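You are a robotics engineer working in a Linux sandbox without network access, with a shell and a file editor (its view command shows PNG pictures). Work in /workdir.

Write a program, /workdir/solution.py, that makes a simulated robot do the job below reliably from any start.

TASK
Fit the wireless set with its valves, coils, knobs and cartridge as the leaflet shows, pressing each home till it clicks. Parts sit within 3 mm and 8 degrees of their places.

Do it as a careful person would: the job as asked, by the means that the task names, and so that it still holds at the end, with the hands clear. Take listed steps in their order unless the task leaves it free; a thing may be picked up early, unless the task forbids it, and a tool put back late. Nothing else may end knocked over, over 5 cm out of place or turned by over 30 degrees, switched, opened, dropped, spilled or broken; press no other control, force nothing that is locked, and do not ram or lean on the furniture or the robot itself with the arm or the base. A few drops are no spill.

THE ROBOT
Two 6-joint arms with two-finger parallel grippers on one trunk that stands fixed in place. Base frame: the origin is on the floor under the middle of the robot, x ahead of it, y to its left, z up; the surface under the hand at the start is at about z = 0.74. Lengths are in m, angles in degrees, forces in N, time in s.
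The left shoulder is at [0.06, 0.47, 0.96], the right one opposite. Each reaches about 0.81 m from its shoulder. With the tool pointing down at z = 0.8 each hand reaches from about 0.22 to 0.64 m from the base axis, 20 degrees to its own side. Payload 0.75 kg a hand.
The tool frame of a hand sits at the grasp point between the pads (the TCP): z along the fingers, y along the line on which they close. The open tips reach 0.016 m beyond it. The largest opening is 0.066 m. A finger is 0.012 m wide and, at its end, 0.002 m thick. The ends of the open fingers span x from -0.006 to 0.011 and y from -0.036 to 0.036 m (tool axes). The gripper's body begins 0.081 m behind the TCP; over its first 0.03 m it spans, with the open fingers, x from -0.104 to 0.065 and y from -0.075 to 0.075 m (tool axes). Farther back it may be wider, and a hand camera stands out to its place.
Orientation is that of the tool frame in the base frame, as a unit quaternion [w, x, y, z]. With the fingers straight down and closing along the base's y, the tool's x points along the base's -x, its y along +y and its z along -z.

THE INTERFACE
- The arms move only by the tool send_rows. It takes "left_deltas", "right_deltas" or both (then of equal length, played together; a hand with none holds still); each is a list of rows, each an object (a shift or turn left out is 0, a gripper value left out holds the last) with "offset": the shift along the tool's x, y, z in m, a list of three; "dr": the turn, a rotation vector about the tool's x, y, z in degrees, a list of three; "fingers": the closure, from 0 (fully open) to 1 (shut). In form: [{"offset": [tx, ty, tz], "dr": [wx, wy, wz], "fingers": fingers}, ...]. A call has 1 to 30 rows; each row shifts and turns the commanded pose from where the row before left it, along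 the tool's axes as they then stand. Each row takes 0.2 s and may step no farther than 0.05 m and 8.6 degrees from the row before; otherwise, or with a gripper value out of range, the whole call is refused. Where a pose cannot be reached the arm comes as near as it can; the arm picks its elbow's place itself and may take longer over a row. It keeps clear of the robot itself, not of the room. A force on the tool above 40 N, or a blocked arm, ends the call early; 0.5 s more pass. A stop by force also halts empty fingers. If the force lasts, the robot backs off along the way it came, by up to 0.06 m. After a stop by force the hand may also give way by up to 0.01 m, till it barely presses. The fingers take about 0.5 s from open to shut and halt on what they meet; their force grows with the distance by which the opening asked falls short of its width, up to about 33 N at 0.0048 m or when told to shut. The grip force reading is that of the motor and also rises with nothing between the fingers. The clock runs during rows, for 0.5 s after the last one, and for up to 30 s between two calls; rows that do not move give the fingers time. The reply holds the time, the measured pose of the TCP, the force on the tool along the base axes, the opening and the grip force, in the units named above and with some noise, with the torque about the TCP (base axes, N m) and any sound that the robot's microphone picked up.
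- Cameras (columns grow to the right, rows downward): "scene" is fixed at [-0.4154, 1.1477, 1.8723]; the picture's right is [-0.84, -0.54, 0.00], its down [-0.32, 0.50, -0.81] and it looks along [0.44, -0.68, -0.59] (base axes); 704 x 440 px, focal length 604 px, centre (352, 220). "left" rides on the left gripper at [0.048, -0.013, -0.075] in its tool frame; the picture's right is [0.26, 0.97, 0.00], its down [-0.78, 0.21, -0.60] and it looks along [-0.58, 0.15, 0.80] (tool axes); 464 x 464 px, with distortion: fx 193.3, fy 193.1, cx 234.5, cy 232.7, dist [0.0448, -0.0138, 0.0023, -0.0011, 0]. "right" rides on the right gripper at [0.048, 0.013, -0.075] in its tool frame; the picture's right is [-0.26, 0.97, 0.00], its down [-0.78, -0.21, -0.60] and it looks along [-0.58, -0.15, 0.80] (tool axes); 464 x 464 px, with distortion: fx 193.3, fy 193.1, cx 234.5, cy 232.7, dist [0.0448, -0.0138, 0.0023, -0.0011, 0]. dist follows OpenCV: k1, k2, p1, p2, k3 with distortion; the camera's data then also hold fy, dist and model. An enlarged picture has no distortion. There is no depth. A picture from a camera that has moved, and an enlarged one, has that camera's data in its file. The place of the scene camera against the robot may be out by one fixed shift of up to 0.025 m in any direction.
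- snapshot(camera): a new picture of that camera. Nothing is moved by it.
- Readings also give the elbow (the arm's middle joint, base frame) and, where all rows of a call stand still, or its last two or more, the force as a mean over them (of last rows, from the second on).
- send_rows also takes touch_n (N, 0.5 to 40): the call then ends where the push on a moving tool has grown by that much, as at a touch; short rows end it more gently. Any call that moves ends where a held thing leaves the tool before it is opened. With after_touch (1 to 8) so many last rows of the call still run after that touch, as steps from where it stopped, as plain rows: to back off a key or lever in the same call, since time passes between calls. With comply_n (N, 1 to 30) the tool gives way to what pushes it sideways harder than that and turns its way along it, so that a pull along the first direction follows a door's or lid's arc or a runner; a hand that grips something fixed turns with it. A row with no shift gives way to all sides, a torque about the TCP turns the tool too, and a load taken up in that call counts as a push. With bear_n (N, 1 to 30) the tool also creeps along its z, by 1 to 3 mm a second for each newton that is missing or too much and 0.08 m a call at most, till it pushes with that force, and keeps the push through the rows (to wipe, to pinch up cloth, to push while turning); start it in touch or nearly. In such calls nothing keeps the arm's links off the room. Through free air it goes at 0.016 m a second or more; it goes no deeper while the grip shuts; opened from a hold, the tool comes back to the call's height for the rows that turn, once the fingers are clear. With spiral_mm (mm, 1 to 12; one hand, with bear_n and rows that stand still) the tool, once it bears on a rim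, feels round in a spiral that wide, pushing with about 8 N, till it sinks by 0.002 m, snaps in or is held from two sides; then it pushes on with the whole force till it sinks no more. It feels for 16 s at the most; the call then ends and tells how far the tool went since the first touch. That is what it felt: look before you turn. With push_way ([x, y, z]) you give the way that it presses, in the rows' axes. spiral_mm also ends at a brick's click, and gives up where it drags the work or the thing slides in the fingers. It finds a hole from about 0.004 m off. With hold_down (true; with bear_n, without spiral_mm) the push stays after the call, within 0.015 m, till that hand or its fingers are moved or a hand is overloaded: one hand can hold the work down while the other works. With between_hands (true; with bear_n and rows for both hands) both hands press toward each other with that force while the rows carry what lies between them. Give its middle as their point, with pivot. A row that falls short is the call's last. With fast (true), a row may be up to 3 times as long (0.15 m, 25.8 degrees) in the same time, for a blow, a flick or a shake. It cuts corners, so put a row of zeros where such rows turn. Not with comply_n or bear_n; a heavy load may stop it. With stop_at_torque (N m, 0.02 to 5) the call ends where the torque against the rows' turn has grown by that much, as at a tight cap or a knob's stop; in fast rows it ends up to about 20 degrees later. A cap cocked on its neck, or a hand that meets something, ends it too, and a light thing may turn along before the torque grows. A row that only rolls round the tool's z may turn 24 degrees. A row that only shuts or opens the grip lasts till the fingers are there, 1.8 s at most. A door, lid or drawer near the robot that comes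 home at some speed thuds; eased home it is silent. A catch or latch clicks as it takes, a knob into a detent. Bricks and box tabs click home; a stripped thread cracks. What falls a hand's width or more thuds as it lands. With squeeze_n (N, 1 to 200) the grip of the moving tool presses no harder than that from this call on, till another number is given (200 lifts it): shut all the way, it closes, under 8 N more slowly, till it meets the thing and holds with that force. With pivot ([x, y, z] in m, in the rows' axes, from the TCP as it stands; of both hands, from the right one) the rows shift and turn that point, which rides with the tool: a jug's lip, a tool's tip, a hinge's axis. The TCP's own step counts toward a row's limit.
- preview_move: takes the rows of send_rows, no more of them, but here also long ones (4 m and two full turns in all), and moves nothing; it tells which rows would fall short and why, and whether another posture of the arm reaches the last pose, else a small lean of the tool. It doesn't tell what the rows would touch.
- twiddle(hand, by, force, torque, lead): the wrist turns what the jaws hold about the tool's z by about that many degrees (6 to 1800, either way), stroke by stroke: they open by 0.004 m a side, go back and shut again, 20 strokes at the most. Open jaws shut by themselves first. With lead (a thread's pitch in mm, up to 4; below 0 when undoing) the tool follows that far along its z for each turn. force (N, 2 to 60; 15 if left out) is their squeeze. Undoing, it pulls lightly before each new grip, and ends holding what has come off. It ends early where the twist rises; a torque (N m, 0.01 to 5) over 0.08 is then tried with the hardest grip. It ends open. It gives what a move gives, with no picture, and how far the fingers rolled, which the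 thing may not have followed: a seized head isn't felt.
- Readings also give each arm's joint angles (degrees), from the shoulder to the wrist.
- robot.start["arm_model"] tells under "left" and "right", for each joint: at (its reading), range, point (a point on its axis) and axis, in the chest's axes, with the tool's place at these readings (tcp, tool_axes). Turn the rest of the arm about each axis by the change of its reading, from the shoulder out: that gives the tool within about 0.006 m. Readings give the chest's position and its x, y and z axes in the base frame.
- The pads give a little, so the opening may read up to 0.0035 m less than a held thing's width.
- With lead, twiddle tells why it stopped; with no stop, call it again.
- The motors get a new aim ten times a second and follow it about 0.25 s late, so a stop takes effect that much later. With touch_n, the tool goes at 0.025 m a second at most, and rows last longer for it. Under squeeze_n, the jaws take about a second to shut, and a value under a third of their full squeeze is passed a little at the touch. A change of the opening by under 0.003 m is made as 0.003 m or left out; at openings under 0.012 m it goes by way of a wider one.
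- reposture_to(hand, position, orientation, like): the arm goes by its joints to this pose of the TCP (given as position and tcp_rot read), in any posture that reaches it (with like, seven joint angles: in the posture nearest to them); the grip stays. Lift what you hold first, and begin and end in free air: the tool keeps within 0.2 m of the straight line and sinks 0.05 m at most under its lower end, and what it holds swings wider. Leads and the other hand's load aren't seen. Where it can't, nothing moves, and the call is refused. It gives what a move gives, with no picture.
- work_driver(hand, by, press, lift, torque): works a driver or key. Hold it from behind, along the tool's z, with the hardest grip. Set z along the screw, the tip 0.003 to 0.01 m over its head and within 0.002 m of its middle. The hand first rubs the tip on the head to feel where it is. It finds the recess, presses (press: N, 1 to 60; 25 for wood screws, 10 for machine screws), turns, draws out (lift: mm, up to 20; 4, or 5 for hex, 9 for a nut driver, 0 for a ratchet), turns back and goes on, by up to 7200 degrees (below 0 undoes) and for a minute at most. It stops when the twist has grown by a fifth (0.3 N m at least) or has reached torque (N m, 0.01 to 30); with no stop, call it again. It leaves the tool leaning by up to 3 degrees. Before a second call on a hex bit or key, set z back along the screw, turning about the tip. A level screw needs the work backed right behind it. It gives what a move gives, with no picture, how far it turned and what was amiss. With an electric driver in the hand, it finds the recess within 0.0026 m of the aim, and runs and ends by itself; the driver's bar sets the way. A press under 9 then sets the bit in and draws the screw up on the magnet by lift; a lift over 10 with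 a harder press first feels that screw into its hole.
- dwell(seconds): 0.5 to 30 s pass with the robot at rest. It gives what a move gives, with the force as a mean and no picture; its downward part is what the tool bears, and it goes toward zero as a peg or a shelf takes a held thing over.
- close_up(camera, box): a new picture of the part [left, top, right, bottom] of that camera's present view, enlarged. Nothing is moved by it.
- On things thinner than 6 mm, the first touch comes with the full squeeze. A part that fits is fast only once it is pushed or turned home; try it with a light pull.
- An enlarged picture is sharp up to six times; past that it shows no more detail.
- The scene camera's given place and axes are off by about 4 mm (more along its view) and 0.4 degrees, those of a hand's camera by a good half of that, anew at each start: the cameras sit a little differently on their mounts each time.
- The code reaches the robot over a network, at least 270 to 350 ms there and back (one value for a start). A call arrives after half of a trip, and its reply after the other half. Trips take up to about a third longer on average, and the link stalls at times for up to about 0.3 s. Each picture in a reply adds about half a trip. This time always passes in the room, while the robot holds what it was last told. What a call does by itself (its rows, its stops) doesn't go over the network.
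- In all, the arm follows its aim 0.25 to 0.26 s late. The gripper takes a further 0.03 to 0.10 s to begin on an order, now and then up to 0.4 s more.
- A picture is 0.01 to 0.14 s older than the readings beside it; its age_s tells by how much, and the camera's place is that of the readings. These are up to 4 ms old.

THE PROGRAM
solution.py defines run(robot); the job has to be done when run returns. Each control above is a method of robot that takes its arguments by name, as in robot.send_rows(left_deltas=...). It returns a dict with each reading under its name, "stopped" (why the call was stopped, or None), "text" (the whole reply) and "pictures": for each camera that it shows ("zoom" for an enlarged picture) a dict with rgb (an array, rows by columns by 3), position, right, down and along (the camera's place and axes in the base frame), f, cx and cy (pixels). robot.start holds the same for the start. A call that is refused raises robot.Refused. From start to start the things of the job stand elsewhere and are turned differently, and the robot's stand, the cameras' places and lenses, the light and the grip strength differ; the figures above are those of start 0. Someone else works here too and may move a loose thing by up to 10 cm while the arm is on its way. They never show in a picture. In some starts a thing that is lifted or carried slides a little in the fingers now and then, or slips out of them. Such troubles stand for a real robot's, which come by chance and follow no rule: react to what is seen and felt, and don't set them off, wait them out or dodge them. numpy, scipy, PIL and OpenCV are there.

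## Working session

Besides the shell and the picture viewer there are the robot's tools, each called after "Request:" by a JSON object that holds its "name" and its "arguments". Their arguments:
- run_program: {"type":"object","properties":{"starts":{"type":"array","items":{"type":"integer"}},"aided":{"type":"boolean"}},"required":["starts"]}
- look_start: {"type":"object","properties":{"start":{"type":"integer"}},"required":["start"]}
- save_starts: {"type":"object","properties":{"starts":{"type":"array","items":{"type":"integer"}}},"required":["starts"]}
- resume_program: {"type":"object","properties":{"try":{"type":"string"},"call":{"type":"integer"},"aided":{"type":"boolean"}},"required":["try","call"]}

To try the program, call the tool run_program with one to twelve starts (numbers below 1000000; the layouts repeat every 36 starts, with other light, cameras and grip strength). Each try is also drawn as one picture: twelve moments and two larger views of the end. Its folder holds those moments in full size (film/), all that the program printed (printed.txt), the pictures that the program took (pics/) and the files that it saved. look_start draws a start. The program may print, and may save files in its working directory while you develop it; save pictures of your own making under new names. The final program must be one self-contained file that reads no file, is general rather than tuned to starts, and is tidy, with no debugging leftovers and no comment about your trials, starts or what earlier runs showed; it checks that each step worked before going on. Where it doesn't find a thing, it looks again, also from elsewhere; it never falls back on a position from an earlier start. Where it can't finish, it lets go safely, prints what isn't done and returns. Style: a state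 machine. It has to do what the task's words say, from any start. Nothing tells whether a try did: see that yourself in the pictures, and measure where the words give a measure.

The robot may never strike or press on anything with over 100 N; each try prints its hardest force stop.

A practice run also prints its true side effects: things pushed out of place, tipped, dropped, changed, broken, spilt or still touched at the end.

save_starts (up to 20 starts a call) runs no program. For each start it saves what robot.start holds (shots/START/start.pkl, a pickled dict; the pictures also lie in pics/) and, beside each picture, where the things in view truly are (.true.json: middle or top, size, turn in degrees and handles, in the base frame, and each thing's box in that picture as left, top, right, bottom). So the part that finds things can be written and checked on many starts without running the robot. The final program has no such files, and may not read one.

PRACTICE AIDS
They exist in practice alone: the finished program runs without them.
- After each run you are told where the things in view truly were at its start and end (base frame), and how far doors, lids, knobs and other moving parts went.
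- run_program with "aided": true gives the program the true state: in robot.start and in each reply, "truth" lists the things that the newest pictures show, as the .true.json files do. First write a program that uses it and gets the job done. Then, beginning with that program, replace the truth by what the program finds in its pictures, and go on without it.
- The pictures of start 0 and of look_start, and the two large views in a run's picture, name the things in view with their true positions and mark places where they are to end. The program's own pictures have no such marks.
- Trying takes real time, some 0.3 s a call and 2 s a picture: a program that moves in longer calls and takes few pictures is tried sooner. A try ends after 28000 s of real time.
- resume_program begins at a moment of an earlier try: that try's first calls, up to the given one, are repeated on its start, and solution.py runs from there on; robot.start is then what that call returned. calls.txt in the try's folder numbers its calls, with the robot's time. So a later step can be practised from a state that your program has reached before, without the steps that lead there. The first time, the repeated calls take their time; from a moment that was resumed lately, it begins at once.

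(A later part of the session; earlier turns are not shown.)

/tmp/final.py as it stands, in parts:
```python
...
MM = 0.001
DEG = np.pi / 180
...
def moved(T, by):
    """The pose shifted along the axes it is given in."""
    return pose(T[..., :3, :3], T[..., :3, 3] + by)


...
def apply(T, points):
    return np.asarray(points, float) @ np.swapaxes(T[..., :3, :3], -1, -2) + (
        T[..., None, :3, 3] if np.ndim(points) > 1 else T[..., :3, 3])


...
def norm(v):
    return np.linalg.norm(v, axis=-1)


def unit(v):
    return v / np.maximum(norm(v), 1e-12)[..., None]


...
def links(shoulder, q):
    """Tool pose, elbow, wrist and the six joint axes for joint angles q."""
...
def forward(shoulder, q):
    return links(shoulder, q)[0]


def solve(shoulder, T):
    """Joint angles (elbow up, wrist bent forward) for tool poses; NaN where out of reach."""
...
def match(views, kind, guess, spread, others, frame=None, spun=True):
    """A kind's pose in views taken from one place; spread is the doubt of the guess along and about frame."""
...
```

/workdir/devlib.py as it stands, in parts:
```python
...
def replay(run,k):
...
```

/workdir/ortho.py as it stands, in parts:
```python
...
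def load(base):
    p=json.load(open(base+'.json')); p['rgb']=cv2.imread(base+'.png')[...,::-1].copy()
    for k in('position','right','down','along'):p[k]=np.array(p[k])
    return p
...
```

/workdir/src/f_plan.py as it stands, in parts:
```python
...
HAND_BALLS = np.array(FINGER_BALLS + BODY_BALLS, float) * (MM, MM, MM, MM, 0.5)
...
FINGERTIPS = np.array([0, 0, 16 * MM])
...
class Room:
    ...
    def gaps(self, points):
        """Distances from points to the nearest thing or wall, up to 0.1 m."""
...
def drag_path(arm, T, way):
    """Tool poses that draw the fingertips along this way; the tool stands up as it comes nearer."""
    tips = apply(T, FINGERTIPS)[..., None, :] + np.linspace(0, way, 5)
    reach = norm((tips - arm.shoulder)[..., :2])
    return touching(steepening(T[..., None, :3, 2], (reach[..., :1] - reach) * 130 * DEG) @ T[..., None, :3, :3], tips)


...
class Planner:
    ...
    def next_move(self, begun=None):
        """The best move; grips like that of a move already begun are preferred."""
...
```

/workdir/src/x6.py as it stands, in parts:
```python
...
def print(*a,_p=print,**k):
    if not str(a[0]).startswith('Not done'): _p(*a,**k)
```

```bash
cd /workdir && sed -n 238,312p runs/061_start117/trace.txt | cut -c1-200; cat devlib.py
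```

```text
STATE plan t=228
  planner 2
MOVE knob left 5.7 [606.   -1.6 749.9] drag [-12.2  68.9   0. ]
STATE drag t=228
   arrived [-3.5  0.  -1.4]
  measure 122 knob [602.9   1.9 749.6] merit 0.74 known
   on handle [ 0.5 -0.9  3.3] [-4.8  4.4  3.7]
   drawn [ 8.9 -5.7 -7. ]
STATE plan t=261
STATE search t=261
   arrived [ 1.5 -3.2 -2.1]
  calib 123 right 0.98 404 [ 0.3  1.8 -1.4  0.5  0.  -0. ] [-1.6 -0.2  0.3  3.3  0.7 -0.8  1.  -0.3 -0.3 -0.   0.1  0. ]
  measure 125 coil block [498.8  94.5 751.1] merit 0.54 
  measure 126 valve block [495.2 148.9 756.2] merit 0.19 
  measure 127 valve block [494.1 200.9 747.6] merit 0.42 
  measure 128 cartridge rest [353.5 368.5 743.5] merit 0.00 
  measure 129 cartridge rest [339.5 347.4 748.4] merit 0.00 
  measure 130 knob [607.2  -2.6 751.7] merit 0.83 
  measure 131 valve [ 613.  -129.5  758.5] merit 0.03 known
  stray 132 valve [393.7 229.5 760.9] [399.5 222.2 790.2] tilt 36 merit 0.21
  stray 133 valve [548.1 -43.2 820.5] [538.3 -48.9 820.3] tilt 86 merit 0.16
  stray 134 valve [573.5 -16.9 758.5] [602.7 -10.2 786.7] tilt 34 merit 0.23
  stray 135 valve [504.2 -23.  833.9] [487.7 -49.7 837.9] tilt 105 merit 0.22
  stray 136 valve [484.3 -23.9 833.3] [506.  -18.5 863.6] tilt 36 merit 0.12
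STATE plan t=274
  planner 3
MOVE knob left 7.7 [607.2  -2.6 751.7] drag [-12.2  68.9   0. ]
STATE drag t=274
   arrived [ 2.1  7.1 -5.8]
  measure 137 knob [604.7   2.8 750.7] merit 0.80 known
   on handle [ 0.9 -2.   5.2] [-8.9  4.1  6.3]
   drawn [ 6.4 -4.  -6.3]
STATE plan t=326
STATE search t=326
   arrived [ 1.9 -6.8 -9.2]
  calib 138 right 0.98 427 [ 0.1  1.1 -1.2  0.6 -0.  -0.1] [-1.6 -0.2  0.3  3.4  0.8 -0.8  1.1 -0.2 -0.3 -0.   0.1  0. ]
  measure 140 coil block [498.6 121.6 750.9] merit 0.53 
  measure 141 valve block [494.1 195.9 750. ] merit 0.47 
  measure 142 valve block [500.3 107.5 762.2] merit 0.31 
  measure 143 knob [606.6  -3.6 750.8] merit 0.82 
  measure 144 valve [ 605.5 -152.5  757.7] merit 0.62 known
  stray 145 valve [394.2 229.9 760.8] [372.  201.9 762.7] tilt 86 merit 0.11
  stray 146 valve [ 589.5 -132.7  783.8] [ 581.3 -151.1  800.5] tilt 71 merit 0.18
  stray 147 valve [546.8 -45.5 822. ] [534.2 -47.3 822.2] tilt 86 merit 0.17
  stray 148 valve [573.4 -15.7 757.3] [570.1 -13.  785.7] tilt 37 merit 0.15
  stray 149 valve [504.  -24.9 834.9] [466.2 -20.6 849.2] tilt 66 merit 0.20
STATE plan t=338
  planner 4
MOVE knob right 9.0 [606.6  -3.6 750.8] drag [ 12.2 -68.9   0. ]
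STATE drag t=338
   arrived [-0.2  0.6  1.1]
  measure 150 knob [605.4  -2.  752.2] merit 0.66 known
   on handle [ 0.2 -0.2  0.1] [-11.9  -9.    4. ]
   drawn [8.8 6.7 2.4]
STATE plan t=386
STATE search t=386
   arrived [ 2.5 -4.6 -3.7]
  calib 151 right 0.94 617 [-2.4  0.2 -2.1  0.3  0.3 -0.4] [-1.6 -0.2  0.2  3.3  1.  -0.8  1.2 -0.6 -0.2 -0.   0.1  0.1]
  measure 153 leaflet [ 771.5 -141.9  875.1] merit 0.69 known
  measure 154 coil block [ 551.  -122.7  754.1] merit 0.08 
  measure 155 valve block [574.2 248.6 753.1] merit 0.04 
  measure 156 valve block [574.2 154.7 752.5] merit 0.00 
  measure 157 cartridge rest [ 585.6 -107.4  743.5] merit 0.00 
  measure 158 knob [611.3 -66.1 748.8] merit 0.83 
  measure 159 knob [ 604.7 -159.9  751.8] merit 0.00 
  measure 160 valve [ 603.2 -154.8  757.3] merit 0.69 known
  measure 161 valve [ 618.7 -112.   756.7] merit 0.21 
  measure 162 valve [ 588.6 -169.9  757. ] merit 0.01 known
  stray 163 valve [ 559.  -177.1  793. ] [ 560.5 -163.   823. ] tilt 33 merit 0.12
  stray 164 valve [ 591.6 -186.5  788. ] [ 602.9 -173.1  789.1] tilt 86 merit 0.08
  stray 165 valve [ 605.5 -177.3  787.6] [ 585.  -170.6  802.6] tilt 62 merit 0.06
  stray 166 valve [ 506.7 -158.1  829.6] [ 522.4 -166.9  868. ] tilt 27 merit 0.16
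  stray 167 valve [ 608.7 -102.6  756.8] [604.6 -79.  786. ] tilt 33 merit 0.19
STATE plan t=392
  planner 5
import sys,pickle,glob,json
sys.path.insert(0,'/workdir/src')
import numpy as np
np.set_printoptions(precision=3,suppress=True,linewidth=170)
for _f in sorted(glob.glob('/workdir/src/[a-h]_*.py')): exec(compile(open(_f).read(),_f,'exec'))
def draw(view,shape,T,others=(),scale=2,im=None):
    if im is None: im=cv2.resize(view.rgb,None,fx=scale,fy=scale,interpolation=cv2.INTER_CUBIC)
    e=Edges(view,shape,T,others)
    if len(e.points)<2: return im
    at,sure=e.search(T,2.5);p=e.pixels(T)
    for a,b,s in zip(p,at,sure):
        ok=s>.3 and np.linalg.norm(a-b)<1.5
        x,y=((a+.5)*scale).astype(int)
        im[max(y-1,0):y+1,max(x-1,0):x+1]=(0,255,255) if ok else (255,0,255)
    return im
def tile(ims,cols,out='/workdir/v/m.png',labels=None):
    h=max(i.shape[0] for i in ims);w=max(i.shape[1] for i in ims);W=np.zeros((h*((len(ims)+cols-1)//cols),w*cols,3),'u1')
    for k,i in enumerate(ims):
        i=np.ascontiguousarray(i)
        if labels: cv2.putText(i,str(labels[k]),(4,16),0,.5,(255,255,0),1,cv2.LINE_AA)
        W[h*(k//cols):h*(k//cols)+i.shape[0],w*(k%cols):w*(k%cols)+i.shape[1]]=i
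    cv2.imwrite(out,W[...,::-1])
def log(run): return pickle.load(open(f'/workdir/runs/{run}/log.pkl','rb'))
def tool_pose(r,s): return pose(Rotation.from_quat(np.roll(r[s+'_tcp_rot'],-1)).as_matrix(),r[s+'_position'])
def truth(n):
    th=[]
    for f in sorted(glob.glob(f'/workdir/shots/{n%36}/pics/*.true.json')):
        for t in json.load(open(f))['things']:
            if not any(t['name']==u['name'] and np.allclose(t['centre'],u['centre'],atol=.003) for u in th): th.append(t)
    return th
def views(run):
    n=int(run.split('start')[1])
    class Rb: start=pickle.load(open(f'/workdir/shots/{n%36}/start.pkl','rb'))
    arms={s:Arm(Rb,s) for s in('left','right')};V=[]
    for k,d in enumerate(pickle.load(open(f'/workdir/runs/{run}/views.pkl','rb'))):
        v=View(dict(rgb=cv2.imdecode(d['jpg'],1),f=d['f'],cx=d['centre'][0]+.5,cy=d['centre'][1]+.5,right=[1,0,0],down=[0,1,0],along=[0,0,1],position=[0,0,0]))
        v.T,v.arm,v.read,v.width,v.d,v.n=d['T'],arms[d['side']],d['read'],d['width'],d,k;V.append(v)
    return list(arms.values()),V
def hand(v): return (gripper_shape(v.width),v.T@inverse(v.arm.nominal_mount@from_step(v.d['errors'][6:])))
def replay(run,k):
    D=pickle.load(open(f'/workdir/runs/{run}/plans.pkl','rb'))[k];n=int(run.split('start')[1]);KN={k.name:k for k in KINDS}
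    class Rb: start=pickle.load(open(f'/workdir/shots/{n%36}/start.pkl','rb'))
    arms=[Arm(Rb,s) for s in('left','right')];sc=Scene(arms);sc.bounds=D['bounds'];sc.calibration.places=[D['place']]
    for a,(e,r,m) in zip(arms,D['arms']): a.errors,a.read,a.mishaps=e,r,m
    for name,T,s in D['things']:
        t=Thing(KN[name]);t.fix(lambda:np.eye(4),T);sc.things.append(t)
        if s is not None: t.seat=sc.seats[s];t.seat.thing=t
    for s,h in zip(sc.seats,D['home']): s.clicked=h
    return arms,sc,Planner(sc,arms,[sc.things[i] for i in D['pick']],[sc.seats[i] for i in D['seats']])
def shift(x=0.0,y=0.0,z=0.0): return pose(p=(x,y,z))
View.project=lambda self,points: self.pixels(apply(inverse(self.T), points))
```

```bash
cd /workdir && cat > /tmp/a.py <<'E'
import sys;sys.path.insert(0,'/workdir')
from devlib import *
import devlib
devlib.say=lambda *a:None
arms,sc,P=replay('061_start117',2)
for t in sc.things: print(t.kind.name,t.middle/MM)
m=P.next_move();print(m.arm.side,m.way/MM,m.cost)
T=moved(m.touch,m.thing.middle);print(T);print('tip',apply(T,FINGERTIPS)/MM,m.thing.middle/MM)
path=drag_path(m.arm,T,m.way)
room=sc.room(without=m.thing)
for p in path:
    q=solve(m.arm.shoulder,p);Tq,el,wr,_=links(m.arm.shoulder,q)
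    pts=apply(p,HAND_BALLS[:,:3]);g=room.gaps(pts)-HAND_BALLS[:,3]
    k=g.argmin();lo=(pts[:,2]-HAND_BALLS[:,3])[28:].argmin()+28
    print(q/DEG,'wrist',wr/MM,'gap %.0f'%(g[k]/MM),HAND_BALLS[k,:3]/MM,'lowest body',pts[lo]/MM)
M=pickle.load(open('/workdir/runs/061_start117/moves.pkl','rb'))
a=arms[0]
for d in M:
    if 228<d['t']<330 and d['side']=='left':
        Tt=forward(a.shoulder,d['read']+a.errors[:6]);print('%.0f'%d['t'],d['names'][1:3],apply(Tt,FINGERTIPS)/MM,d['read']/DEG,(d['aim']-d['read'])/DEG,d['force'])
E
python3 /tmp/a.py 2>&1 | sed 's/  */ /g'
```

```text
coil block [498.82 162.566 751.761]
valve block [ 560.899 -494.635 752.46 ]
leaflet [ 770.309 -147.49 876.217]
knob [605.999 -1.642 749.87 ]
cartridge rest [ 379.35 -448.203 742.859]
red coil [372.912 276.487 750.912]
valve [ 382.47 -595.147 755.647]
cartridge [ 396.665 -147.588 819.609]
valve [ 605.547 -154.165 754.585]
green coil [293.175 122.26 750.173]
knob [ 251.518 -107.86 749.778]
left [-12.155 68.937 0. ] 5.72137727863897
[[ 0.905 0.195 0.379 0.6 ]
 [ 0.409 -0.647 -0.643 0.009]
 [ 0.12 0.737 -0.665 0.772]
 [ 0. 0. 0. 1. ]]
tip [605.999 -1.642 761.37 ] [605.999 -1.642 749.87 ]
[-35.642 65.779 48.623 -43.027 26.261 155.569] wrist [524.214 137.134 904.824] gap 8 [-18. -15. -65.] lowest body [543.165 105.816 785.489]
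[-34.581 62.967 53.482 -43.497 26.377 157.331] wrist [523.441 150.524 909.683] gap 12 [-10. -64. -93.] lowest body [540.53 122.364 789.284]
[-33.491 60.476 57.705 -43.483 26.685 158.612] wrist [522.71 163.842 914.341] gap 16 [-10. -64. -93.] lowest body [537.947 138.824 793.003]
[-32.373 58.226 61.454 -43.115 27.121 159.554] wrist [522.015 177.098 918.796] gap 19 [-10. -64. -93.] lowest body [535.413 155.201 796.641]
[-31.226 56.169 64.83 -42.488 27.649 160.257] wrist [521.349 190.306 923.047] gap 23 [-10. -64. -93.] lowest body [532.926 171.501 800.192]
244 ['glide', 'travel'] [602.328 -1.511 814.595] [-36.025 58.605 51.937 -37.299 28.928 152.8 ] [ 37.044 -80.158 42.604 37.439 71.496 -148.9 ] [-10.7 7.3 3.3]
245 ['glide', 'travel'] [602.515 -1.594 814.909] [-36.024 58.602 51.906 -37.302 28.907 152.9 ] [ 0.286 0.671 -2.706 0.295 0.712 -0.559] [-9.2 5.5 3. ]
246 ['drag', 'run'] [602.995 -2.786 814.819] [-36.013 59.019 51.058 -37.105 29.466 152.9 ] [ 0.208 -0.438 -0.222 -0.087 -0.779 -0.2 ] [-10.8 6.5 1.7]
248 ['drag', 'run'] [603.322 -2.359 814.495] [-36.015 59.049 50.991 -36.702 29.482 152.4 ] [ 0.21 -0.467 -0.155 -0.49 -0.794 0.3 ] [-10.2 7.6 2.4]
250 ['steer', 'steer'] [602.631 -0.887 786.986] [-35.898 61.431 52.135 -41.996 26.414 158.3 ] [ 0.094 -2.849 -1.298 4.804 2.273 -5.6 ] [ 0.2 -0.3 2.6]
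251 ['steer', 'steer'] [603.464 2.175 772.979] [-35.582 62.841 52.109 -44.197 25.692 160.8 ] [-0.096 -1.43 -0.305 2.091 0.342 -2.3 ] [ 0.3 -0.6 3.3]
252 ['steer', 'steer'] [604.211 2.969 766.021] [-35.62 63.766 51.33 -42.999 25.632 159.5 ] [ 0.257 -0.945 0.45 -1.308 -0.32 1.5 ] [-11. 6.9 3.6]
254 ['steer', 'steer'] [603.356 1.045 764.376] [-35.822 63.995 51.35 -43.597 25.138 159.8 ] [-0.018 -0.249 -1.09 0.708 0.227 -0.5 ] [-4.8 4.4 3.7]
258 ['glide', 'draw'] [582.986 72.511 747.606] [-31.595 55.653 67.835 -42.795 26.507 164.8 ] [ -4.41 8.628 -17.742 -0.463 -1.513 -5.168] [ 8.9 -5.7 -7. ]
261 ['glide', 'rise'] [581.55 74.544 801.966] [-31.447 48.972 69.566 -37.21 30.394 158.2 ] [ 0.072 5.501 -2.061 -5.474 -4.107 6.8 ] [10. -5.2 -4.4]
267 ['glide', 'park'] [ 319.105 471.116 1133.098] [ 0.488 -21.222 94.431 -0.109 100.434 3.5 ] [-32.048 69.015 -25.195 -36.991 -70.261 154.5 ] [ 5.3 -0.7 4.1]
311 ['glide', 'travel'] [609.494 4.469 812.407] [-33.776 59.278 53.941 -54.107 28.164 87. ] [ 34.044 -80.685 40.16 54.108 71.891 -83.7 ] [-10.4 5.9 3.7]
312 ['drag', 'run'] [609.808 3.861 813.021] [-33.809 59.37 53.613 -53.698 28.29 87. ] [-0.187 -0.112 -0.743 -0.299 -0.346 -0.136] [-10.6 6.6 3.3]
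314 ['drag', 'run'] [609.81 3.662 813.008] [-33.822 59.398 53.569 -53.706 28.285 87. ] [-0.173 -0.14 -0.699 -0.291 -0.342 -0.136] [-6.3 4.8 2.5]
316 ['steer', 'steer'] [606.841 1.601 790.456] [-34.188 61.367 54.835 -60.595 25.627 94.2 ] [ 0.192 -2.109 -1.964 6.598 2.317 -7.336] [ 1.2 -0.8 2.9]
317 ['steer', 'steer'] [604.174 2.991 774.487] [-34.208 62.643 55.615 -64.598 24.698 98.6 ] [-0.2 -1.296 -1.11 3.893 0.548 -4.2 ] [ 1.8 -0.6 2.1]
318 ['steer', 'steer'] [604.974 2.622 767.624] [-34.267 63.749 54.428 -63.195 24.722 97.2 ] [-0.16 -1.126 0.857 -1.513 -0.404 1.6 ] [-8.7 6. 5. ]
320 ['steer', 'steer'] [605.672 0.604 767.569] [-34.274 64.237 53.686 -63.8 24.976 97.7 ] [-0.183 -0.508 -0.328 0.715 -0.474 -0.7 ] [-8.9 4.1 6.3]
324 ['glide', 'draw'] [585.86 72.418 748.643] [-29.717 56.322 69.295 -59.902 27.296 100.1 ] [ -4.239 8.213 -16.551 -3.764 -2.482 -2.209] [ 6.4 -4. -6.3]
326 ['glide', 'rise'] [584.206 74.129 802.891] [-29.754 49.277 71.645 -52.414 29.588 91.3 ] [ 0.257 5.866 -2.68 -7.378 -2.512 9. ] [ 8.9 -4.3 -4.8]
```

```bash
cd /workdir && grep -n "handle" src/c_models.py | cut -c1-200; cat > dr.py <<'E'
import sys,re,os;sys.path.insert(0,'/workdir')
from devlib import *
lo=sys.argv[1] if len(sys.argv)>1 else '030'
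for d in sorted(glob.glob('/workdir/runs/0*_start*')):
    if os.path.basename(d)<lo or not os.path.exists(d+'/trace.txt') or not os.path.exists(d+'/moves.pkl'): continue
    L=open(d+'/trace.txt').read().splitlines()
    if not any(' drag [' in l for l in L): continue
    M=pickle.load(open(d+'/moves.pkl','rb'));PL=pickle.load(open(d+'/plans.pkl','rb'))
    draws=[k for k,m in enumerate(M) if 'draw' in m['names'] and 'draw' not in M[k-1]['names']]
    vec=lambda s:[np.array(x.split(),float) for x in re.findall(r'\[([^\]]*)\]',s)]
    j=0
    for i,l in enumerate(L):
        if l.startswith('MOVE'): mv=l;pl=int(L[i-1].split()[-1])
        if l.startswith('   on handle'):
            if j>=len(draws): break
            k=draws[j];j+=1
            side=M[k]['side'];e=PL[pl]['arms'][side=='right'][0];sh=np.array([.06,.47 if side=='left' else -.47,.96])
            T=forward(sh,M[k-1]['read']+e[:6]);k2=k
            while 'draw' in M[k2+1]['names']: k2+=1
            T2=forward(sh,M[k2]['read']+e[:6])
            name=re.match(r'MOVE (.*) (left|right)',mv).group(1);p,way=vec(mv)
            nx=[vec(x)[0] for x in L[i:i+60] if x.startswith('  measure') and name+' [' in x and 'merit' in x and float(x.split('merit')[1].split()[0])>.45 and norm(vec(x)[0]-p-way/2)<norm(way)/2+25]
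            got=(nx[0]-p)@way/norm(way) if nx else np.nan
            print(os.path.basename(d).replace('_start',':'),name,side[0],'way %3.0f got %4.0f'%(norm(way),got),'xz %.2f yz %.2f zz %.2f'%tuple(T[2,:3]),'pull %.2f'%(-T[:3,2]@unit(way)),'miss',vec(l)[0][2],'sank %.0f'%((apply(T,FINGERTIPS)-apply(T2,FINGERTIPS))[2]/MM))
E
python3 dr.py 030 | sort -k2,2 -s
```

```text
167:    handle: (point, height of the fingertips over it, their push, whether it rolls) for drawing it along the table.
170:    def __init__(self, *basics, seats, travel, symmetry, falls, tell, grips, balls, handle,
177:        self.balls, self.handle, self.mouth = np.array(balls, float) * MM, handle, mouth * MM
223:        grips=seating + across_ring + by_wall + by_plug + by_faces, handle=(ring * MM, 3.5 * MM, 2, False),
267:    balls=[(x, 0, 0, 6) for x in (-18, 0, 18)], handle=(np.zeros(3), 5.5 * MM, 4, True))
284:    balls=[(*point[:2], 4, 7) for point in lathe([(22, 0)], sides=8)], handle=(11.5 * MM * UP, 11.5 * MM, 5, False))
300:    balls=[(0, 0, -3, 11), (0, 0, 12, 16), (0, 0, 50, 19), (0, 0, 73, 15)], handle=(53 * MM * UP, 19 * MM, 3, True))Traceback (most recent call last):
  File "/workdir/dr.py", line 8, in <module>
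    M=pickle.load(open(d+'/moves.pkl','rb'));PL=pickle.load(open(d+'/plans.pkl','rb'))
                                                            ~~~~^^^^^^^^^^^^^^^^^^^^^
FileNotFoundError: [Errno 2] No such file or directory: '/workdir/runs/033_start7/plans.pkl'
```

```bash
cd /workdir && sed -i "s#os.path.exists(d+'/moves.pkl')#os.path.exists(d+'/moves.pkl') or not os.path.exists(d+'/plans.pkl')#" dr.py && python3 dr.py 020 | sort -k2,2 -s; df -h /workdir | tail -1
```

```text
038:2 green coil l way  70 got   70 xz -0.78 yz -0.26 zz -0.57 pull 0.79 miss 9.6 sank 2
041:38 green coil l way  70 got   69 xz 0.68 yz 0.39 zz -0.62 pull 0.72 miss 2.5 sank 1
042:44 green coil l way  70 got   62 xz 0.08 yz 0.68 zz -0.73 pull 0.58 miss 1.9 sank 2
053:74 green coil l way  70 got   69 xz -0.75 yz -0.32 zz -0.57 pull 0.82 miss 8.8 sank 2
055:80 green coil l way  70 got   58 xz 0.12 yz 0.64 zz -0.76 pull 0.51 miss 8.4 sank 2
038:9 knob l way  70 got   12 xz -0.00 yz 0.75 zz -0.66 pull 0.66 miss 0.1 sank 17
038:9 knob l way  70 got   68 xz 0.01 yz 0.73 zz -0.68 pull 0.66 miss -0.5 sank 1
039:21 knob l way  70 got    3 xz 0.04 yz 0.75 zz -0.66 pull 0.69 miss 1.4 sank 17
040:32 knob l way 110 got  105 xz 0.61 yz -0.07 zz -0.79 pull 0.50 miss 1.5 sank 1
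043:45 knob l way  70 got   -0 xz 0.13 yz 0.74 zz -0.67 pull 0.69 miss 1.5 sank 18
043:45 knob l way  70 got    1 xz 0.12 yz 0.73 zz -0.67 pull 0.69 miss 1.7 sank 16
043:45 knob l way  70 got    1 xz 0.12 yz 0.74 zz -0.67 pull 0.70 miss 1.4 sank 17
043:45 knob l way  70 got   -0 xz -0.72 yz 0.23 zz -0.66 pull 0.70 miss 5.6 sank 16
043:45 knob l way  70 got   -0 xz -0.71 yz 0.23 zz -0.66 pull 0.70 miss 5.6 sank 20
043:45 knob l way  70 got   -0 xz -0.72 yz 0.23 zz -0.66 pull 0.70 miss 6.0 sank 19
043:45 knob l way  70 got    0 xz -0.65 yz 0.40 zz -0.65 pull 0.71 miss 5.8 sank 17
043:45 knob l way  70 got    1 xz 0.11 yz 0.73 zz -0.67 pull 0.69 miss 1.7 sank 18
043:45 knob l way  70 got   -0 xz -0.72 yz 0.22 zz -0.66 pull 0.70 miss 5.6 sank 19
043:45 knob l way  70 got    0 xz -0.72 yz 0.23 zz -0.65 pull 0.70 miss 5.9 sank 19
043:45 knob l way  70 got   -0 xz -0.72 yz 0.24 zz -0.65 pull 0.71 miss 6.0 sank 18
043:45 knob l way  70 got   -0 xz -0.72 yz 0.23 zz -0.65 pull 0.71 miss 5.8 sank 21
043:45 knob l way  70 got    0 xz -0.72 yz 0.24 zz -0.66 pull 0.70 miss 5.9 sank 20
043:45 knob l way  70 got    0 xz -0.71 yz 0.22 zz -0.67 pull 0.70 miss 6.2 sank 20
043:45 knob l way  70 got   -1 xz -0.73 yz 0.24 zz -0.65 pull 0.71 miss 5.9 sank 18
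043:45 knob l way  70 got    0 xz -0.71 yz 0.23 zz -0.67 pull 0.70 miss 6.0 sank 18
043:45 knob l way  70 got   -0 xz -0.71 yz 0.38 zz -0.60 pull 0.76 miss 6.2 sank 19
043:45 knob l way  70 got   -0 xz -0.71 yz 0.23 zz -0.66 pull 0.70 miss 5.8 sank 20
043:45 knob l way  70 got   -0 xz -0.72 yz 0.23 zz -0.66 pull 0.70 miss 5.8 sank 18
043:45 knob l way  70 got    1 xz 0.12 yz 0.73 zz -0.67 pull 0.69 miss 1.6 sank 17
043:45 knob l way  70 got   -3 xz -0.74 yz 0.31 zz -0.60 pull 0.76 miss 6.4 sank 18
043:45 knob l way  70 got    2 xz -0.73 yz 0.22 zz -0.64 pull 0.72 miss 5.8 sank 20
043:45 knob l way  70 got   -0 xz -0.71 yz 0.23 zz -0.66 pull 0.70 miss 6.0 sank 20
043:45 knob l way  70 got   -0 xz -0.72 yz 0.23 zz -0.65 pull 0.70 miss 5.9 sank 19
043:45 knob l way  70 got    0 xz -0.72 yz 0.22 zz -0.66 pull 0.70 miss 5.7 sank 19
043:45 knob l way  70 got    0 xz -0.72 yz 0.23 zz -0.66 pull 0.70 miss 5.8 sank 21
043:45 knob l way  70 got   -1 xz -0.71 yz 0.22 zz -0.66 pull 0.70 miss 5.9 sank 17
043:45 knob l way  70 got    1 xz -0.71 yz 0.23 zz -0.66 pull 0.70 miss 6.0 sank 19
043:45 knob l way  70 got   -0 xz -0.72 yz 0.23 zz -0.66 pull 0.70 miss 5.9 sank 18
043:45 knob l way  70 got    0 xz -0.72 yz 0.24 zz -0.65 pull 0.70 miss 5.9 sank 17
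043:45 knob l way  70 got    0 xz -0.72 yz 0.23 zz -0.65 pull 0.71 miss 5.8 sank 19
043:45 knob l way  70 got   -0 xz -0.71 yz 0.23 zz -0.66 pull 0.70 miss 5.9 sank 17
043:45 knob l way  70 got    0 xz -0.71 yz 0.24 zz -0.66 pull 0.70 miss 5.9 sank 20
043:45 knob l way  70 got   -0 xz -0.71 yz 0.22 zz -0.67 pull 0.70 miss 6.0 sank 18
043:45 knob l way  70 got   -0 xz -0.72 yz 0.23 zz -0.65 pull 0.71 miss 6.1 sank 19
043:45 knob l way  70 got   -0 xz -0.71 yz 0.23 zz -0.67 pull 0.69 miss 5.7 sank 16
043:45 knob l way  70 got    1 xz 0.13 yz 0.73 zz -0.67 pull 0.69 miss 1.6 sank 17
043:45 knob l way  70 got   -0 xz -0.72 yz 0.24 zz -0.65 pull 0.70 miss 6.1 sank 18
043:45 knob l way  70 got   -0 xz -0.72 yz 0.24 zz -0.65 pull 0.71 miss 5.8 sank 17
043:45 knob l way  70 got    0 xz -0.72 yz 0.23 zz -0.65 pull 0.70 miss 5.9 sank 18
043:45 knob l way  70 got   -1 xz -0.72 yz 0.25 zz -0.65 pull 0.70 miss 6.1 sank 18
043:45 knob l way  70 got   -0 xz -0.71 yz 0.24 zz -0.66 pull 0.72 miss 5.9 sank 19
043:45 knob l way 170 got   -0 xz -0.71 yz 0.27 zz -0.65 pull 0.39 miss 6.3 sank 16
043:45 knob l way  70 got    0 xz -0.71 yz 0.25 zz -0.66 pull 0.59 miss 6.1 sank 22
043:45 knob l way  70 got    0 xz -0.72 yz 0.25 zz -0.65 pull 0.73 miss 5.8 sank 17
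043:45 knob l way  70 got   -0 xz 0.71 yz -0.25 zz -0.66 pull 0.59 miss 2.6 sank 20
043:45 knob l way  70 got   -0 xz 0.70 yz -0.24 zz -0.67 pull 0.71 miss 2.8 sank 15
043:45 knob l way  70 got   -0 xz 0.71 yz -0.25 zz -0.66 pull 0.72 miss 2.7 sank 17
043:45 knob l way  70 got   -0 xz 0.71 yz -0.23 zz -0.67 pull 0.60 miss 2.4 sank 18
043:45 knob l way  70 got    0 xz 0.71 yz -0.25 zz -0.66 pull 0.72 miss 2.4 sank 17
043:45 knob l way  70 got   -0 xz -0.71 yz 0.24 zz -0.67 pull 0.71 miss 5.7 sank 18
043:45 knob l way  70 got   -0 xz 0.71 yz -0.24 zz -0.66 pull 0.60 miss 2.6 sank 20
043:45 knob l way  70 got    0 xz -0.71 yz 0.26 zz -0.66 pull 0.60 miss 5.9 sank 21
043:45 knob l way  70 got    0 xz -0.71 yz 0.25 zz -0.65 pull 0.59 miss 6.0 sank 20
043:45 knob l way  70 got   -1 xz 0.71 yz -0.25 zz -0.66 pull 0.71 miss 2.6 sank 16
043:45 knob l way  70 got   -0 xz -0.72 yz 0.25 zz -0.65 pull 0.72 miss 6.4 sank 19
043:45 knob l way  70 got    0 xz 0.71 yz -0.24 zz -0.67 pull 0.71 miss 2.7 sank 17
043:45 knob l way  70 got   -0 xz 0.71 yz -0.24 zz -0.66 pull 0.72 miss 2.4 sank 18
043:45 knob l way  70 got   -0 xz 0.70 yz -0.24 zz -0.67 pull 0.60 miss 2.8 sank 18
043:45 knob l way  70 got   -0 xz 0.71 yz -0.22 zz -0.67 pull 0.71 miss 3.0 sank 17
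043:45 knob l way  70 got    0 xz 0.71 yz -0.24 zz -0.66 pull 0.72 miss 2.7 sank 18
043:45 knob l way  70 got    0 xz 0.70 yz -0.23 zz -0.67 pull 0.71 miss 2.5 sank 17
043:45 knob l way  70 got    0 xz 0.71 yz -0.24 zz -0.66 pull 0.60 miss 2.7 sank 19
043:45 knob l way  70 got   -0 xz -0.72 yz 0.26 zz -0.65 pull 0.72 miss 6.0 sank 19
043:45 knob l way  70 got   -0 xz 0.71 yz -0.23 zz -0.67 pull 0.71 miss 2.6 sank 16
043:45 knob l way  70 got    0 xz -0.71 yz 0.23 zz -0.66 pull 0.72 miss 5.6 sank 18
043:45 knob l way  70 got    0 xz -0.71 yz 0.25 zz -0.66 pull 0.71 miss 5.9 sank 19
043:45 knob l way  70 got   -1 xz 0.70 yz -0.24 zz -0.67 pull 0.71 miss 2.7 sank 17
043:45 knob l way  70 got    0 xz 0.70 yz -0.25 zz -0.67 pull 0.71 miss 2.5 sank 17
043:45 knob l way  70 got    0 xz -0.71 yz 0.26 zz -0.65 pull 0.72 miss 6.3 sank 17
043:45 knob l way  70 got   -0 xz -0.72 yz 0.25 zz -0.65 pull 0.72 miss 5.7 sank 17
043:45 knob l way  70 got    0 xz 0.70 yz -0.21 zz -0.68 pull 0.59 miss 2.7 sank 18
043:45 knob l way  70 got    0 xz 0.70 yz -0.24 zz -0.67 pull 0.59 miss 2.6 sank 20
043:45 knob l way  70 got   -0 xz -0.71 yz 0.25 zz -0.66 pull 0.60 miss 5.8 sank 22
043:45 knob l way  70 got   -0 xz 0.71 yz -0.24 zz -0.67 pull 0.71 miss 2.6 sank 17
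043:45 knob l way  70 got    0 xz -0.71 yz 0.24 zz -0.66 pull 0.72 miss 5.8 sank 20
043:45 knob l way 170 got    2 xz 0.71 yz -0.24 zz -0.66 pull 0.71 miss 2.9 sank 12
043:45 knob l way  70 got   -2 xz -0.73 yz 0.28 zz -0.63 pull 0.73 miss 6.2 sank 17
043:45 knob l way  70 got   -0 xz -0.71 yz 0.25 zz -0.65 pull 0.72 miss 5.9 sank 17
043:45 knob l way  70 got    0 xz 0.71 yz -0.23 zz -0.67 pull 0.71 miss 2.9 sank 18
043:45 knob l way  70 got   -0 xz -0.71 yz 0.26 zz -0.65 pull 0.72 miss 6.0 sank 18
043:45 knob l way  70 got    0 xz 0.71 yz -0.24 zz -0.67 pull 0.71 miss 2.7 sank 17
043:45 knob l way  70 got    0 xz 0.72 yz -0.25 zz -0.65 pull 0.72 miss 2.4 sank 18
043:45 knob l way  70 got    0 xz -0.71 yz 0.24 zz -0.66 pull 0.60 miss 5.9 sank 19
043:45 knob l way  70 got   -0 xz 0.71 yz -0.24 zz -0.66 pull 0.72 miss 2.6 sank 18
043:45 knob l way  70 got    0 xz 0.73 yz -0.26 zz -0.63 pull 0.75 miss 2.8 sank 16
043:45 knob l way 170 got    2 xz -0.74 yz 0.27 zz -0.62 pull 0.76 miss 6.1 sank 13
043:45 knob l way  70 got   -2 xz -0.72 yz 0.27 zz -0.64 pull 0.73 miss 6.1 sank 18
043:45 knob l way 170 got    2 xz -0.74 yz 0.27 zz -0.62 pull 0.76 miss 6.1 sank 12
043:45 knob l way  70 got   -2 xz -0.73 yz 0.28 zz -0.63 pull 0.73 miss 6.1 sank 19
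043:45 knob l way 170 got   -0 xz -0.69 yz 0.28 zz -0.66 pull 0.35 miss 6.1 sank 15
043:45 knob l way 110 got   -3 xz 0.71 yz -0.24 zz -0.67 pull 0.71 miss 2.7 sank 15
043:45 knob l way  70 got    2 xz 0.69 yz -0.26 zz -0.67 pull 0.72 miss 2.2 sank 18
043:45 knob l way 170 got    3 xz 0.74 yz -0.26 zz -0.62 pull 0.76 miss 2.8 sank 12
043:45 knob l way  70 got   -3 xz -0.72 yz 0.27 zz -0.64 pull 0.72 miss 6.2 sank 17
043:45 knob l way  70 got   -0 xz -0.73 yz 0.28 zz -0.62 pull 0.64 miss 6.2 sank 22
043:45 knob l way 110 got   -0 xz 0.73 yz -0.27 zz -0.63 pull 0.75 miss 3.0 sank 16
043:45 knob l way  70 got    1 xz 0.73 yz -0.25 zz -0.63 pull 0.65 miss 2.5 sank 20
043:45 knob l way 170 got    2 xz -0.74 yz 0.27 zz -0.61 pull 0.76 miss 6.0 sank 15
043:45 knob l way  70 got   -2 xz -0.72 yz 0.27 zz -0.64 pull 0.73 miss 6.3 sank 19
043:45 knob l way 170 got   -0 xz -0.74 yz 0.33 zz -0.58 pull 0.41 miss 6.1 sank 18
043:45 knob l way  70 got    0 xz -0.74 yz 0.28 zz -0.62 pull 0.64 miss 6.3 sank 21
043:45 knob l way  70 got   -1 xz 0.73 yz -0.26 zz -0.63 pull 0.64 miss 3.1 sank 20
043:45 knob l way  70 got    1 xz -0.74 yz 0.27 zz -0.61 pull 0.65 miss 6.0 sank 21
043:45 knob l way  70 got   -0 xz -0.74 yz 0.27 zz -0.62 pull 0.76 miss 6.2 sank 18
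043:45 knob l way  70 got   -0 xz 0.73 yz -0.27 zz -0.63 pull 0.63 miss 2.8 sank 18
043:45 knob l way 170 got    4 xz -0.73 yz 0.27 zz -0.62 pull 0.76 miss 6.5 sank 14
043:45 knob l way  70 got   -4 xz -0.72 yz 0.26 zz -0.64 pull 0.72 miss 6.1 sank 19
043:45 knob l way 170 got    2 xz -0.74 yz 0.26 zz -0.62 pull 0.76 miss 6.5 sank 15
043:45 knob l way  70 got   -2 xz -0.72 yz 0.27 zz -0.64 pull 0.73 miss 5.8 sank 18
043:45 knob l way 170 got    3 xz 0.73 yz -0.27 zz -0.62 pull 0.76 miss 2.9 sank 13
043:45 knob l way  70 got   -3 xz -0.71 yz 0.27 zz -0.65 pull 0.72 miss 6.1 sank 18
043:45 knob l way  70 got   -0 xz -0.74 yz 0.27 zz -0.62 pull 0.64 miss 6.1 sank 22
043:45 knob l way  70 got    0 xz 0.73 yz -0.29 zz -0.61 pull 0.75 miss 2.9 sank 16
043:45 knob l way  70 got   -0 xz -0.74 yz 0.31 zz -0.59 pull 0.64 miss 6.0 sank 22
043:45 knob l way 110 got   -0 xz 0.73 yz -0.27 zz -0.63 pull 0.75 miss 2.6 sank 16
043:45 knob l way 170 got    3 xz 0.70 yz -0.24 zz -0.67 pull 0.71 miss 1.5 sank 12
043:45 knob l way 170 got   -2 xz 0.71 yz -0.25 zz -0.66 pull 0.59 miss 2.5 sank 16
043:45 knob l way  70 got   -0 xz -0.74 yz 0.28 zz -0.61 pull 0.76 miss 6.0 sank 20
043:45 knob l way  70 got   -0 xz -0.74 yz 0.29 zz -0.61 pull 0.76 miss 5.9 sank 18
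043:45 knob l way  70 got   -0 xz -0.74 yz 0.28 zz -0.61 pull 0.65 miss 6.4 sank 21
043:45 knob l way  70 got    0 xz -0.74 yz 0.26 zz -0.62 pull 0.65 miss 6.1 sank 21
043:45 knob l way  70 got   -0 xz 0.73 yz -0.27 zz -0.63 pull 0.64 miss 2.9 sank 19
043:45 knob l way  70 got   -0 xz -0.73 yz 0.28 zz -0.62 pull 0.65 miss 6.4 sank 21
043:45 knob l way  70 got    0 xz -0.73 yz 0.27 zz -0.63 pull 0.64 miss 6.3 sank 20
043:45 knob l way  70 got   -0 xz -0.74 yz 0.31 zz -0.60 pull 0.76 miss 6.1 sank 20
043:45 knob l way  70 got   -0 xz -0.69 yz 0.28 zz -0.66 pull 0.60 miss 5.7 sank 21
043:45 knob l way  70 got    0 xz -0.70 yz 0.28 zz -0.66 pull 0.72 miss 5.8 sank 18
043:45 knob l way  70 got   -0 xz -0.69 yz 0.28 zz -0.67 pull 0.59 miss 5.6 sank 20
043:45 knob l way  70 got    0 xz 0.74 yz -0.30 zz -0.61 pull 0.76 miss 3.1 sank 18
043:45 knob l way  70 got   -4 xz -0.74 yz 0.30 zz -0.60 pull 0.64 miss 5.9 sank 23
043:45 knob l way  70 got   -0 xz -0.72 yz 0.22 zz -0.66 pull 0.62 miss 4.9 sank 18
043:45 knob l way 170 got    3 xz -0.72 yz 0.22 zz -0.66 pull 0.73 miss 5.0 sank 14
043:45 knob l way  70 got   -3 xz 0.73 yz -0.28 zz -0.62 pull 0.64 miss 2.4 sank 18
043:45 knob l way  70 got    0 xz -0.72 yz 0.22 zz -0.65 pull 0.73 miss 4.6 sank 18
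043:45 knob l way 170 got    2 xz -0.72 yz 0.22 zz -0.66 pull 0.73 miss 5.1 sank 12
043:45 knob l way  70 got   -2 xz 0.69 yz -0.28 zz -0.67 pull 0.71 miss 2.4 sank 16
043:45 knob l way  70 got   -0 xz -0.72 yz 0.23 zz -0.66 pull 0.63 miss 5.1 sank 21
043:45 knob l way  70 got   -1 xz -0.72 yz 0.22 zz -0.66 pull 0.73 miss 4.5 sank 18
043:45 knob l way  70 got    1 xz -0.73 yz 0.22 zz -0.65 pull 0.63 miss 4.9 sank 20
043:45 knob l way 170 got    2 xz -0.71 yz 0.23 zz -0.66 pull 0.73 miss 5.0 sank 14
043:45 knob l way  70 got   -3 xz 0.74 yz -0.28 zz -0.62 pull 0.64 miss 2.6 sank 20
043:45 knob l way 170 got    2 xz -0.73 yz 0.26 zz -0.63 pull 0.76 miss 5.1 sank 13
043:45 knob l way  70 got   -2 xz -0.69 yz 0.26 zz -0.67 pull 0.72 miss 5.9 sank 17
043:45 knob l way  70 got    0 xz -0.73 yz 0.24 zz -0.63 pull 0.65 miss 5.4 sank 21
043:45 knob l way 170 got    2 xz 0.74 yz -0.27 zz -0.62 pull 0.76 miss 2.9 sank 13
043:45 knob l way  70 got   -2 xz -0.70 yz 0.27 zz -0.66 pull 0.61 miss 5.7 sank 20
043:45 knob l way  70 got   -0 xz -0.75 yz 0.25 zz -0.62 pull 0.77 miss 5.1 sank 18
043:45 knob l way 170 got    2 xz 0.74 yz -0.26 zz -0.63 pull 0.76 miss 2.1 sank 12
043:45 knob l way  70 got   -3 xz -0.74 yz 0.28 zz -0.62 pull 0.65 miss 6.1 sank 22
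043:45 knob l way  70 got    0 xz 0.74 yz -0.25 zz -0.63 pull 0.65 miss 2.0 sank 21
043:45 knob l way  70 got    0 xz 0.73 yz -0.26 zz -0.63 pull 0.65 miss 4.6 sank 19
043:45 knob l way  70 got    0 xz 0.74 yz -0.26 zz -0.62 pull 0.76 miss 1.7 sank 19
043:45 knob l way  70 got   -0 xz 0.73 yz -0.26 zz -0.63 pull 0.76 miss 2.0 sank 18
043:45 knob l way  70 got   -0 xz 0.74 yz -0.25 zz -0.63 pull 0.66 miss 2.1 sank 20
043:45 knob l way  70 got   -0 xz -0.74 yz 0.24 zz -0.63 pull 0.66 miss 5.0 sank 19
043:45 knob l way  70 got   -0 xz -0.74 yz 0.26 zz -0.62 pull 0.76 miss 5.5 sank 18
043:45 knob l way 170 got    3 xz 0.69 yz -0.26 zz -0.68 pull 0.71 miss 1.9 sank 12
043:45 knob l way  70 got   -3 xz -0.74 yz 0.28 zz -0.62 pull 0.76 miss 6.4 sank 17
043:45 knob l way  70 got   -0 xz 0.69 yz -0.25 zz -0.68 pull 0.71 miss 1.6 sank 17
043:45 knob l way  70 got    1 xz -0.69 yz 0.26 zz -0.68 pull 0.60 miss 5.1 sank 20
043:45 knob l way  70 got    0 xz -0.69 yz 0.27 zz -0.67 pull 0.60 miss 5.0 sank 21
043:45 knob l way  70 got   -1 xz 0.74 yz -0.25 zz -0.62 pull 0.76 miss 2.0 sank 18
043:45 knob l way  70 got   -0 xz 0.69 yz -0.26 zz -0.68 pull 0.60 miss 1.8 sank 19
043:45 knob l way  70 got    0 xz 0.69 yz -0.26 zz -0.68 pull 0.60 miss 2.0 sank 20
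043:45 knob l way  70 got    0 xz 0.69 yz -0.26 zz -0.68 pull 0.61 miss 1.8 sank 19
043:45 knob l way  70 got   -0 xz 0.69 yz -0.26 zz -0.67 pull 0.71 miss 1.3 sank 18
043:45 knob l way  70 got   -0 xz -0.70 yz 0.27 zz -0.67 pull 0.61 miss 4.6 sank 20
043:45 knob l way  70 got   -0 xz -0.69 yz 0.27 zz -0.67 pull 0.60 miss 5.0 sank 21
043:45 knob l way  70 got    1 xz 0.69 yz -0.25 zz -0.68 pull 0.60 miss 4.2 sank 18
043:45 knob l way  70 got    0 xz -0.69 yz 0.26 zz -0.67 pull 0.71 miss 5.0 sank 18
043:45 knob l way  70 got   -0 xz -0.69 yz 0.25 zz -0.68 pull 0.60 miss 4.5 sank 18
043:45 knob l way  70 got   -0 xz -0.69 yz 0.27 zz -0.67 pull 0.60 miss 4.8 sank 20
043:45 knob l way  70 got   -0 xz -0.69 yz 0.27 zz -0.67 pull 0.60 miss 5.1 sank 21
043:45 knob l way  70 got   -1 xz -0.74 yz 0.25 zz -0.63 pull 0.65 miss 5.5 sank 22
043:45 knob l way  70 got    0 xz 0.73 yz -0.24 zz -0.64 pull 0.65 miss 2.1 sank 20
043:45 knob l way  70 got    0 xz 0.74 yz -0.26 zz -0.62 pull 0.66 miss 1.6 sank 19
043:45 knob l way  70 got   -1 xz -0.74 yz 0.25 zz -0.63 pull 0.76 miss 5.1 sank 18
043:45 knob l way  70 got   -0 xz -0.73 yz 0.27 zz -0.63 pull 0.64 miss 5.1 sank 20
043:45 knob l way  70 got   -0 xz 0.74 yz -0.27 zz -0.62 pull 0.64 miss 1.7 sank 18
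043:45 knob l way  70 got   -0 xz -0.74 yz 0.27 zz -0.62 pull 0.76 miss 5.1 sank 17
043:45 knob l way  70 got   -0 xz -0.74 yz 0.27 zz -0.61 pull 0.77 miss 5.3 sank 19
043:45 knob l way  70 got   -0 xz 0.73 yz -0.27 zz -0.62 pull 0.64 miss 1.7 sank 20
043:45 knob l way  70 got    0 xz -0.74 yz 0.27 zz -0.62 pull 0.65 miss 5.3 sank 21
043:45 knob l way  70 got   -0 xz 0.73 yz -0.26 zz -0.63 pull 0.75 miss 2.0 sank 17
043:45 knob l way  70 got   -1 xz 0.73 yz -0.27 zz -0.63 pull 0.75 miss 1.7 sank 17
043:45 knob l way  70 got   -0 xz -0.74 yz 0.26 zz -0.62 pull 0.76 miss 5.5 sank 17
043:45 knob l way  70 got   -0 xz -0.73 yz 0.26 zz -0.63 pull 0.64 miss 5.3 sank 21
043:45 knob l way  70 got   -0 xz 0.69 yz -0.26 zz -0.68 pull 0.71 miss 1.0 sank 17
043:45 knob l way  70 got   -0 xz -0.74 yz 0.27 zz -0.62 pull 0.76 miss 5.3 sank 17
043:45 knob l way  70 got   -1 xz -0.73 yz 0.27 zz -0.62 pull 0.76 miss 5.6 sank 20
043:45 knob l way  70 got   -0 xz 0.73 yz -0.25 zz -0.63 pull 0.65 miss 0.9 sank 20
043:45 knob l way  70 got    0 xz -0.74 yz 0.27 zz -0.62 pull 0.65 miss 4.1 sank 20
043:45 knob l way  70 got   -1 xz 0.76 yz -0.20 zz -0.61 pull 0.76 miss 2.0 sank 17
043:45 knob l way  70 got   -0 xz -0.73 yz 0.28 zz -0.62 pull 0.76 miss 4.1 sank 19
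043:45 knob l way  70 got   -0 xz -0.73 yz 0.28 zz -0.62 pull 0.76 miss 4.2 sank 19
043:45 knob l way  70 got   -1 xz -0.73 yz 0.27 zz -0.63 pull 0.75 miss 4.1 sank 19
043:45 knob l way  70 got    0 xz 0.76 yz -0.21 zz -0.61 pull 0.77 miss 1.0 sank 16
043:45 knob l way  70 got   -1 xz 0.76 yz -0.21 zz -0.61 pull 0.78 miss 0.7 sank 19
043:45 knob l way  70 got   -3 xz -0.73 yz 0.27 zz -0.62 pull 0.76 miss 4.0 sank 19
043:45 knob l way 110 got    2 xz -0.78 yz 0.14 zz -0.61 pull 0.76 miss 4.8 sank 15
043:45 knob l way  70 got   -2 xz -0.75 yz 0.30 zz -0.59 pull 0.80 miss 3.2 sank 18
043:45 knob l way 110 got   -0 xz -0.77 yz 0.19 zz -0.61 pull 0.64 miss 4.3 sank 19
043:45 knob r way  70 got   65 xz 0.17 yz -0.67 zz -0.72 pull 0.56 miss 3.0 sank -0
045:45 knob l way  70 got    0 xz 0.13 yz 0.73 zz -0.67 pull 0.70 miss 1.4 sank 18
047:68 knob l way 110 got  103 xz 0.65 yz -0.01 zz -0.76 pull 0.53 miss 3.4 sank 0
056:81 knob l way  70 got    0 xz -0.71 yz 0.35 zz -0.60 pull 0.76 miss 5.3 sank 18
056:81 knob l way  70 got   -0 xz 0.69 yz -0.42 zz -0.59 pull 0.76 miss 3.4 sank 16
056:81 knob r way  70 got   62 xz 0.21 yz -0.65 zz -0.73 pull 0.55 miss 2.8 sank 1
057:93 knob l way  70 got   -0 xz 0.00 yz 0.77 zz -0.64 pull 0.68 miss 1.4 sank 19
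058:104 knob l way 110 got  103 xz 0.61 yz -0.07 zz -0.79 pull 0.50 miss 0.9 sank 0
058:93 knob l way  70 got    1 xz -0.77 yz -0.15 zz -0.62 pull 0.72 miss 7.1 sank 18
058:93 knob l way  70 got    5 xz -0.39 yz 0.69 zz -0.61 pull 0.76 miss 4.7 sank 19
061:117 knob l way  70 got   -1 xz 0.12 yz 0.74 zz -0.67 pull 0.70 miss 3.3 sank 17
061:117 knob l way  70 got   -1 xz -0.78 yz 0.21 zz -0.59 pull 0.77 miss 5.2 sank 19
061:117 knob r way  70 got   62 xz 0.22 yz -0.65 zz -0.72 pull 0.55 miss 0.1 sank 1
041:65 red coil l way  35 got   28 xz -0.31 yz 0.44 zz -0.84 pull -0.09 miss 1.4 sank 2
038:5 valve r way  48 got   40 xz 0.00 yz -0.66 zz -0.75 pull -0.65 miss -0.5 sank -0
040:27 valve r way  48 got   30 xz 0.35 yz -0.56 zz -0.75 pull -0.64 miss 1.6 sank -3
040:29 valve r way  48 got   27 xz 0.01 yz 0.03 zz -1.00 pull 0.03 miss 3.5 sank -3
040:32 valve r way  28 got   13 xz 0.48 yz 0.39 zz -0.79 pull -0.43 miss -2.0 sank 4
041:27 valve r way  48 got   15 xz -0.50 yz 0.27 zz -0.82 pull -0.40 miss 0.2 sank -3
042:43 valve r way  48 got   38 xz 0.01 yz -0.00 zz -1.00 pull 0.01 miss -0.4 sank 7
045:58 valve r way  47 got   19 xz -0.01 yz 0.01 zz -1.00 pull 0.01 miss 2.4 sank -1
047:60 valve r way  48 got   31 xz 0.52 yz -0.52 zz -0.68 pull -0.52 miss 2.7 sank -5
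047:68 valve r way  27 got   11 xz 0.18 yz 0.37 zz -0.91 pull -0.40 miss -0.1 sank 4
055:79 valve r way  48 got   16 xz -0.00 yz 0.01 zz -1.00 pull -0.01 miss 0.9 sank -2
057:94 valve r way  47 got   15 xz 0.10 yz -0.44 zz -0.89 pull 0.24 miss 4.0 sank -2
057:96 valve r way  46 got    7 xz -0.34 yz 0.54 zz -0.77 pull -0.58 miss 5.5 sank -0
058:101 valve r way  48 got   27 xz 0.16 yz 0.20 zz -0.97 pull -0.02 miss 4.0 sank -1
058:104 valve r way  47 got   29 xz 0.39 yz 0.21 zz -0.90 pull 0.16 miss -1.8 sank 9
/dev/vda        252G   12G   71G  14% /
```

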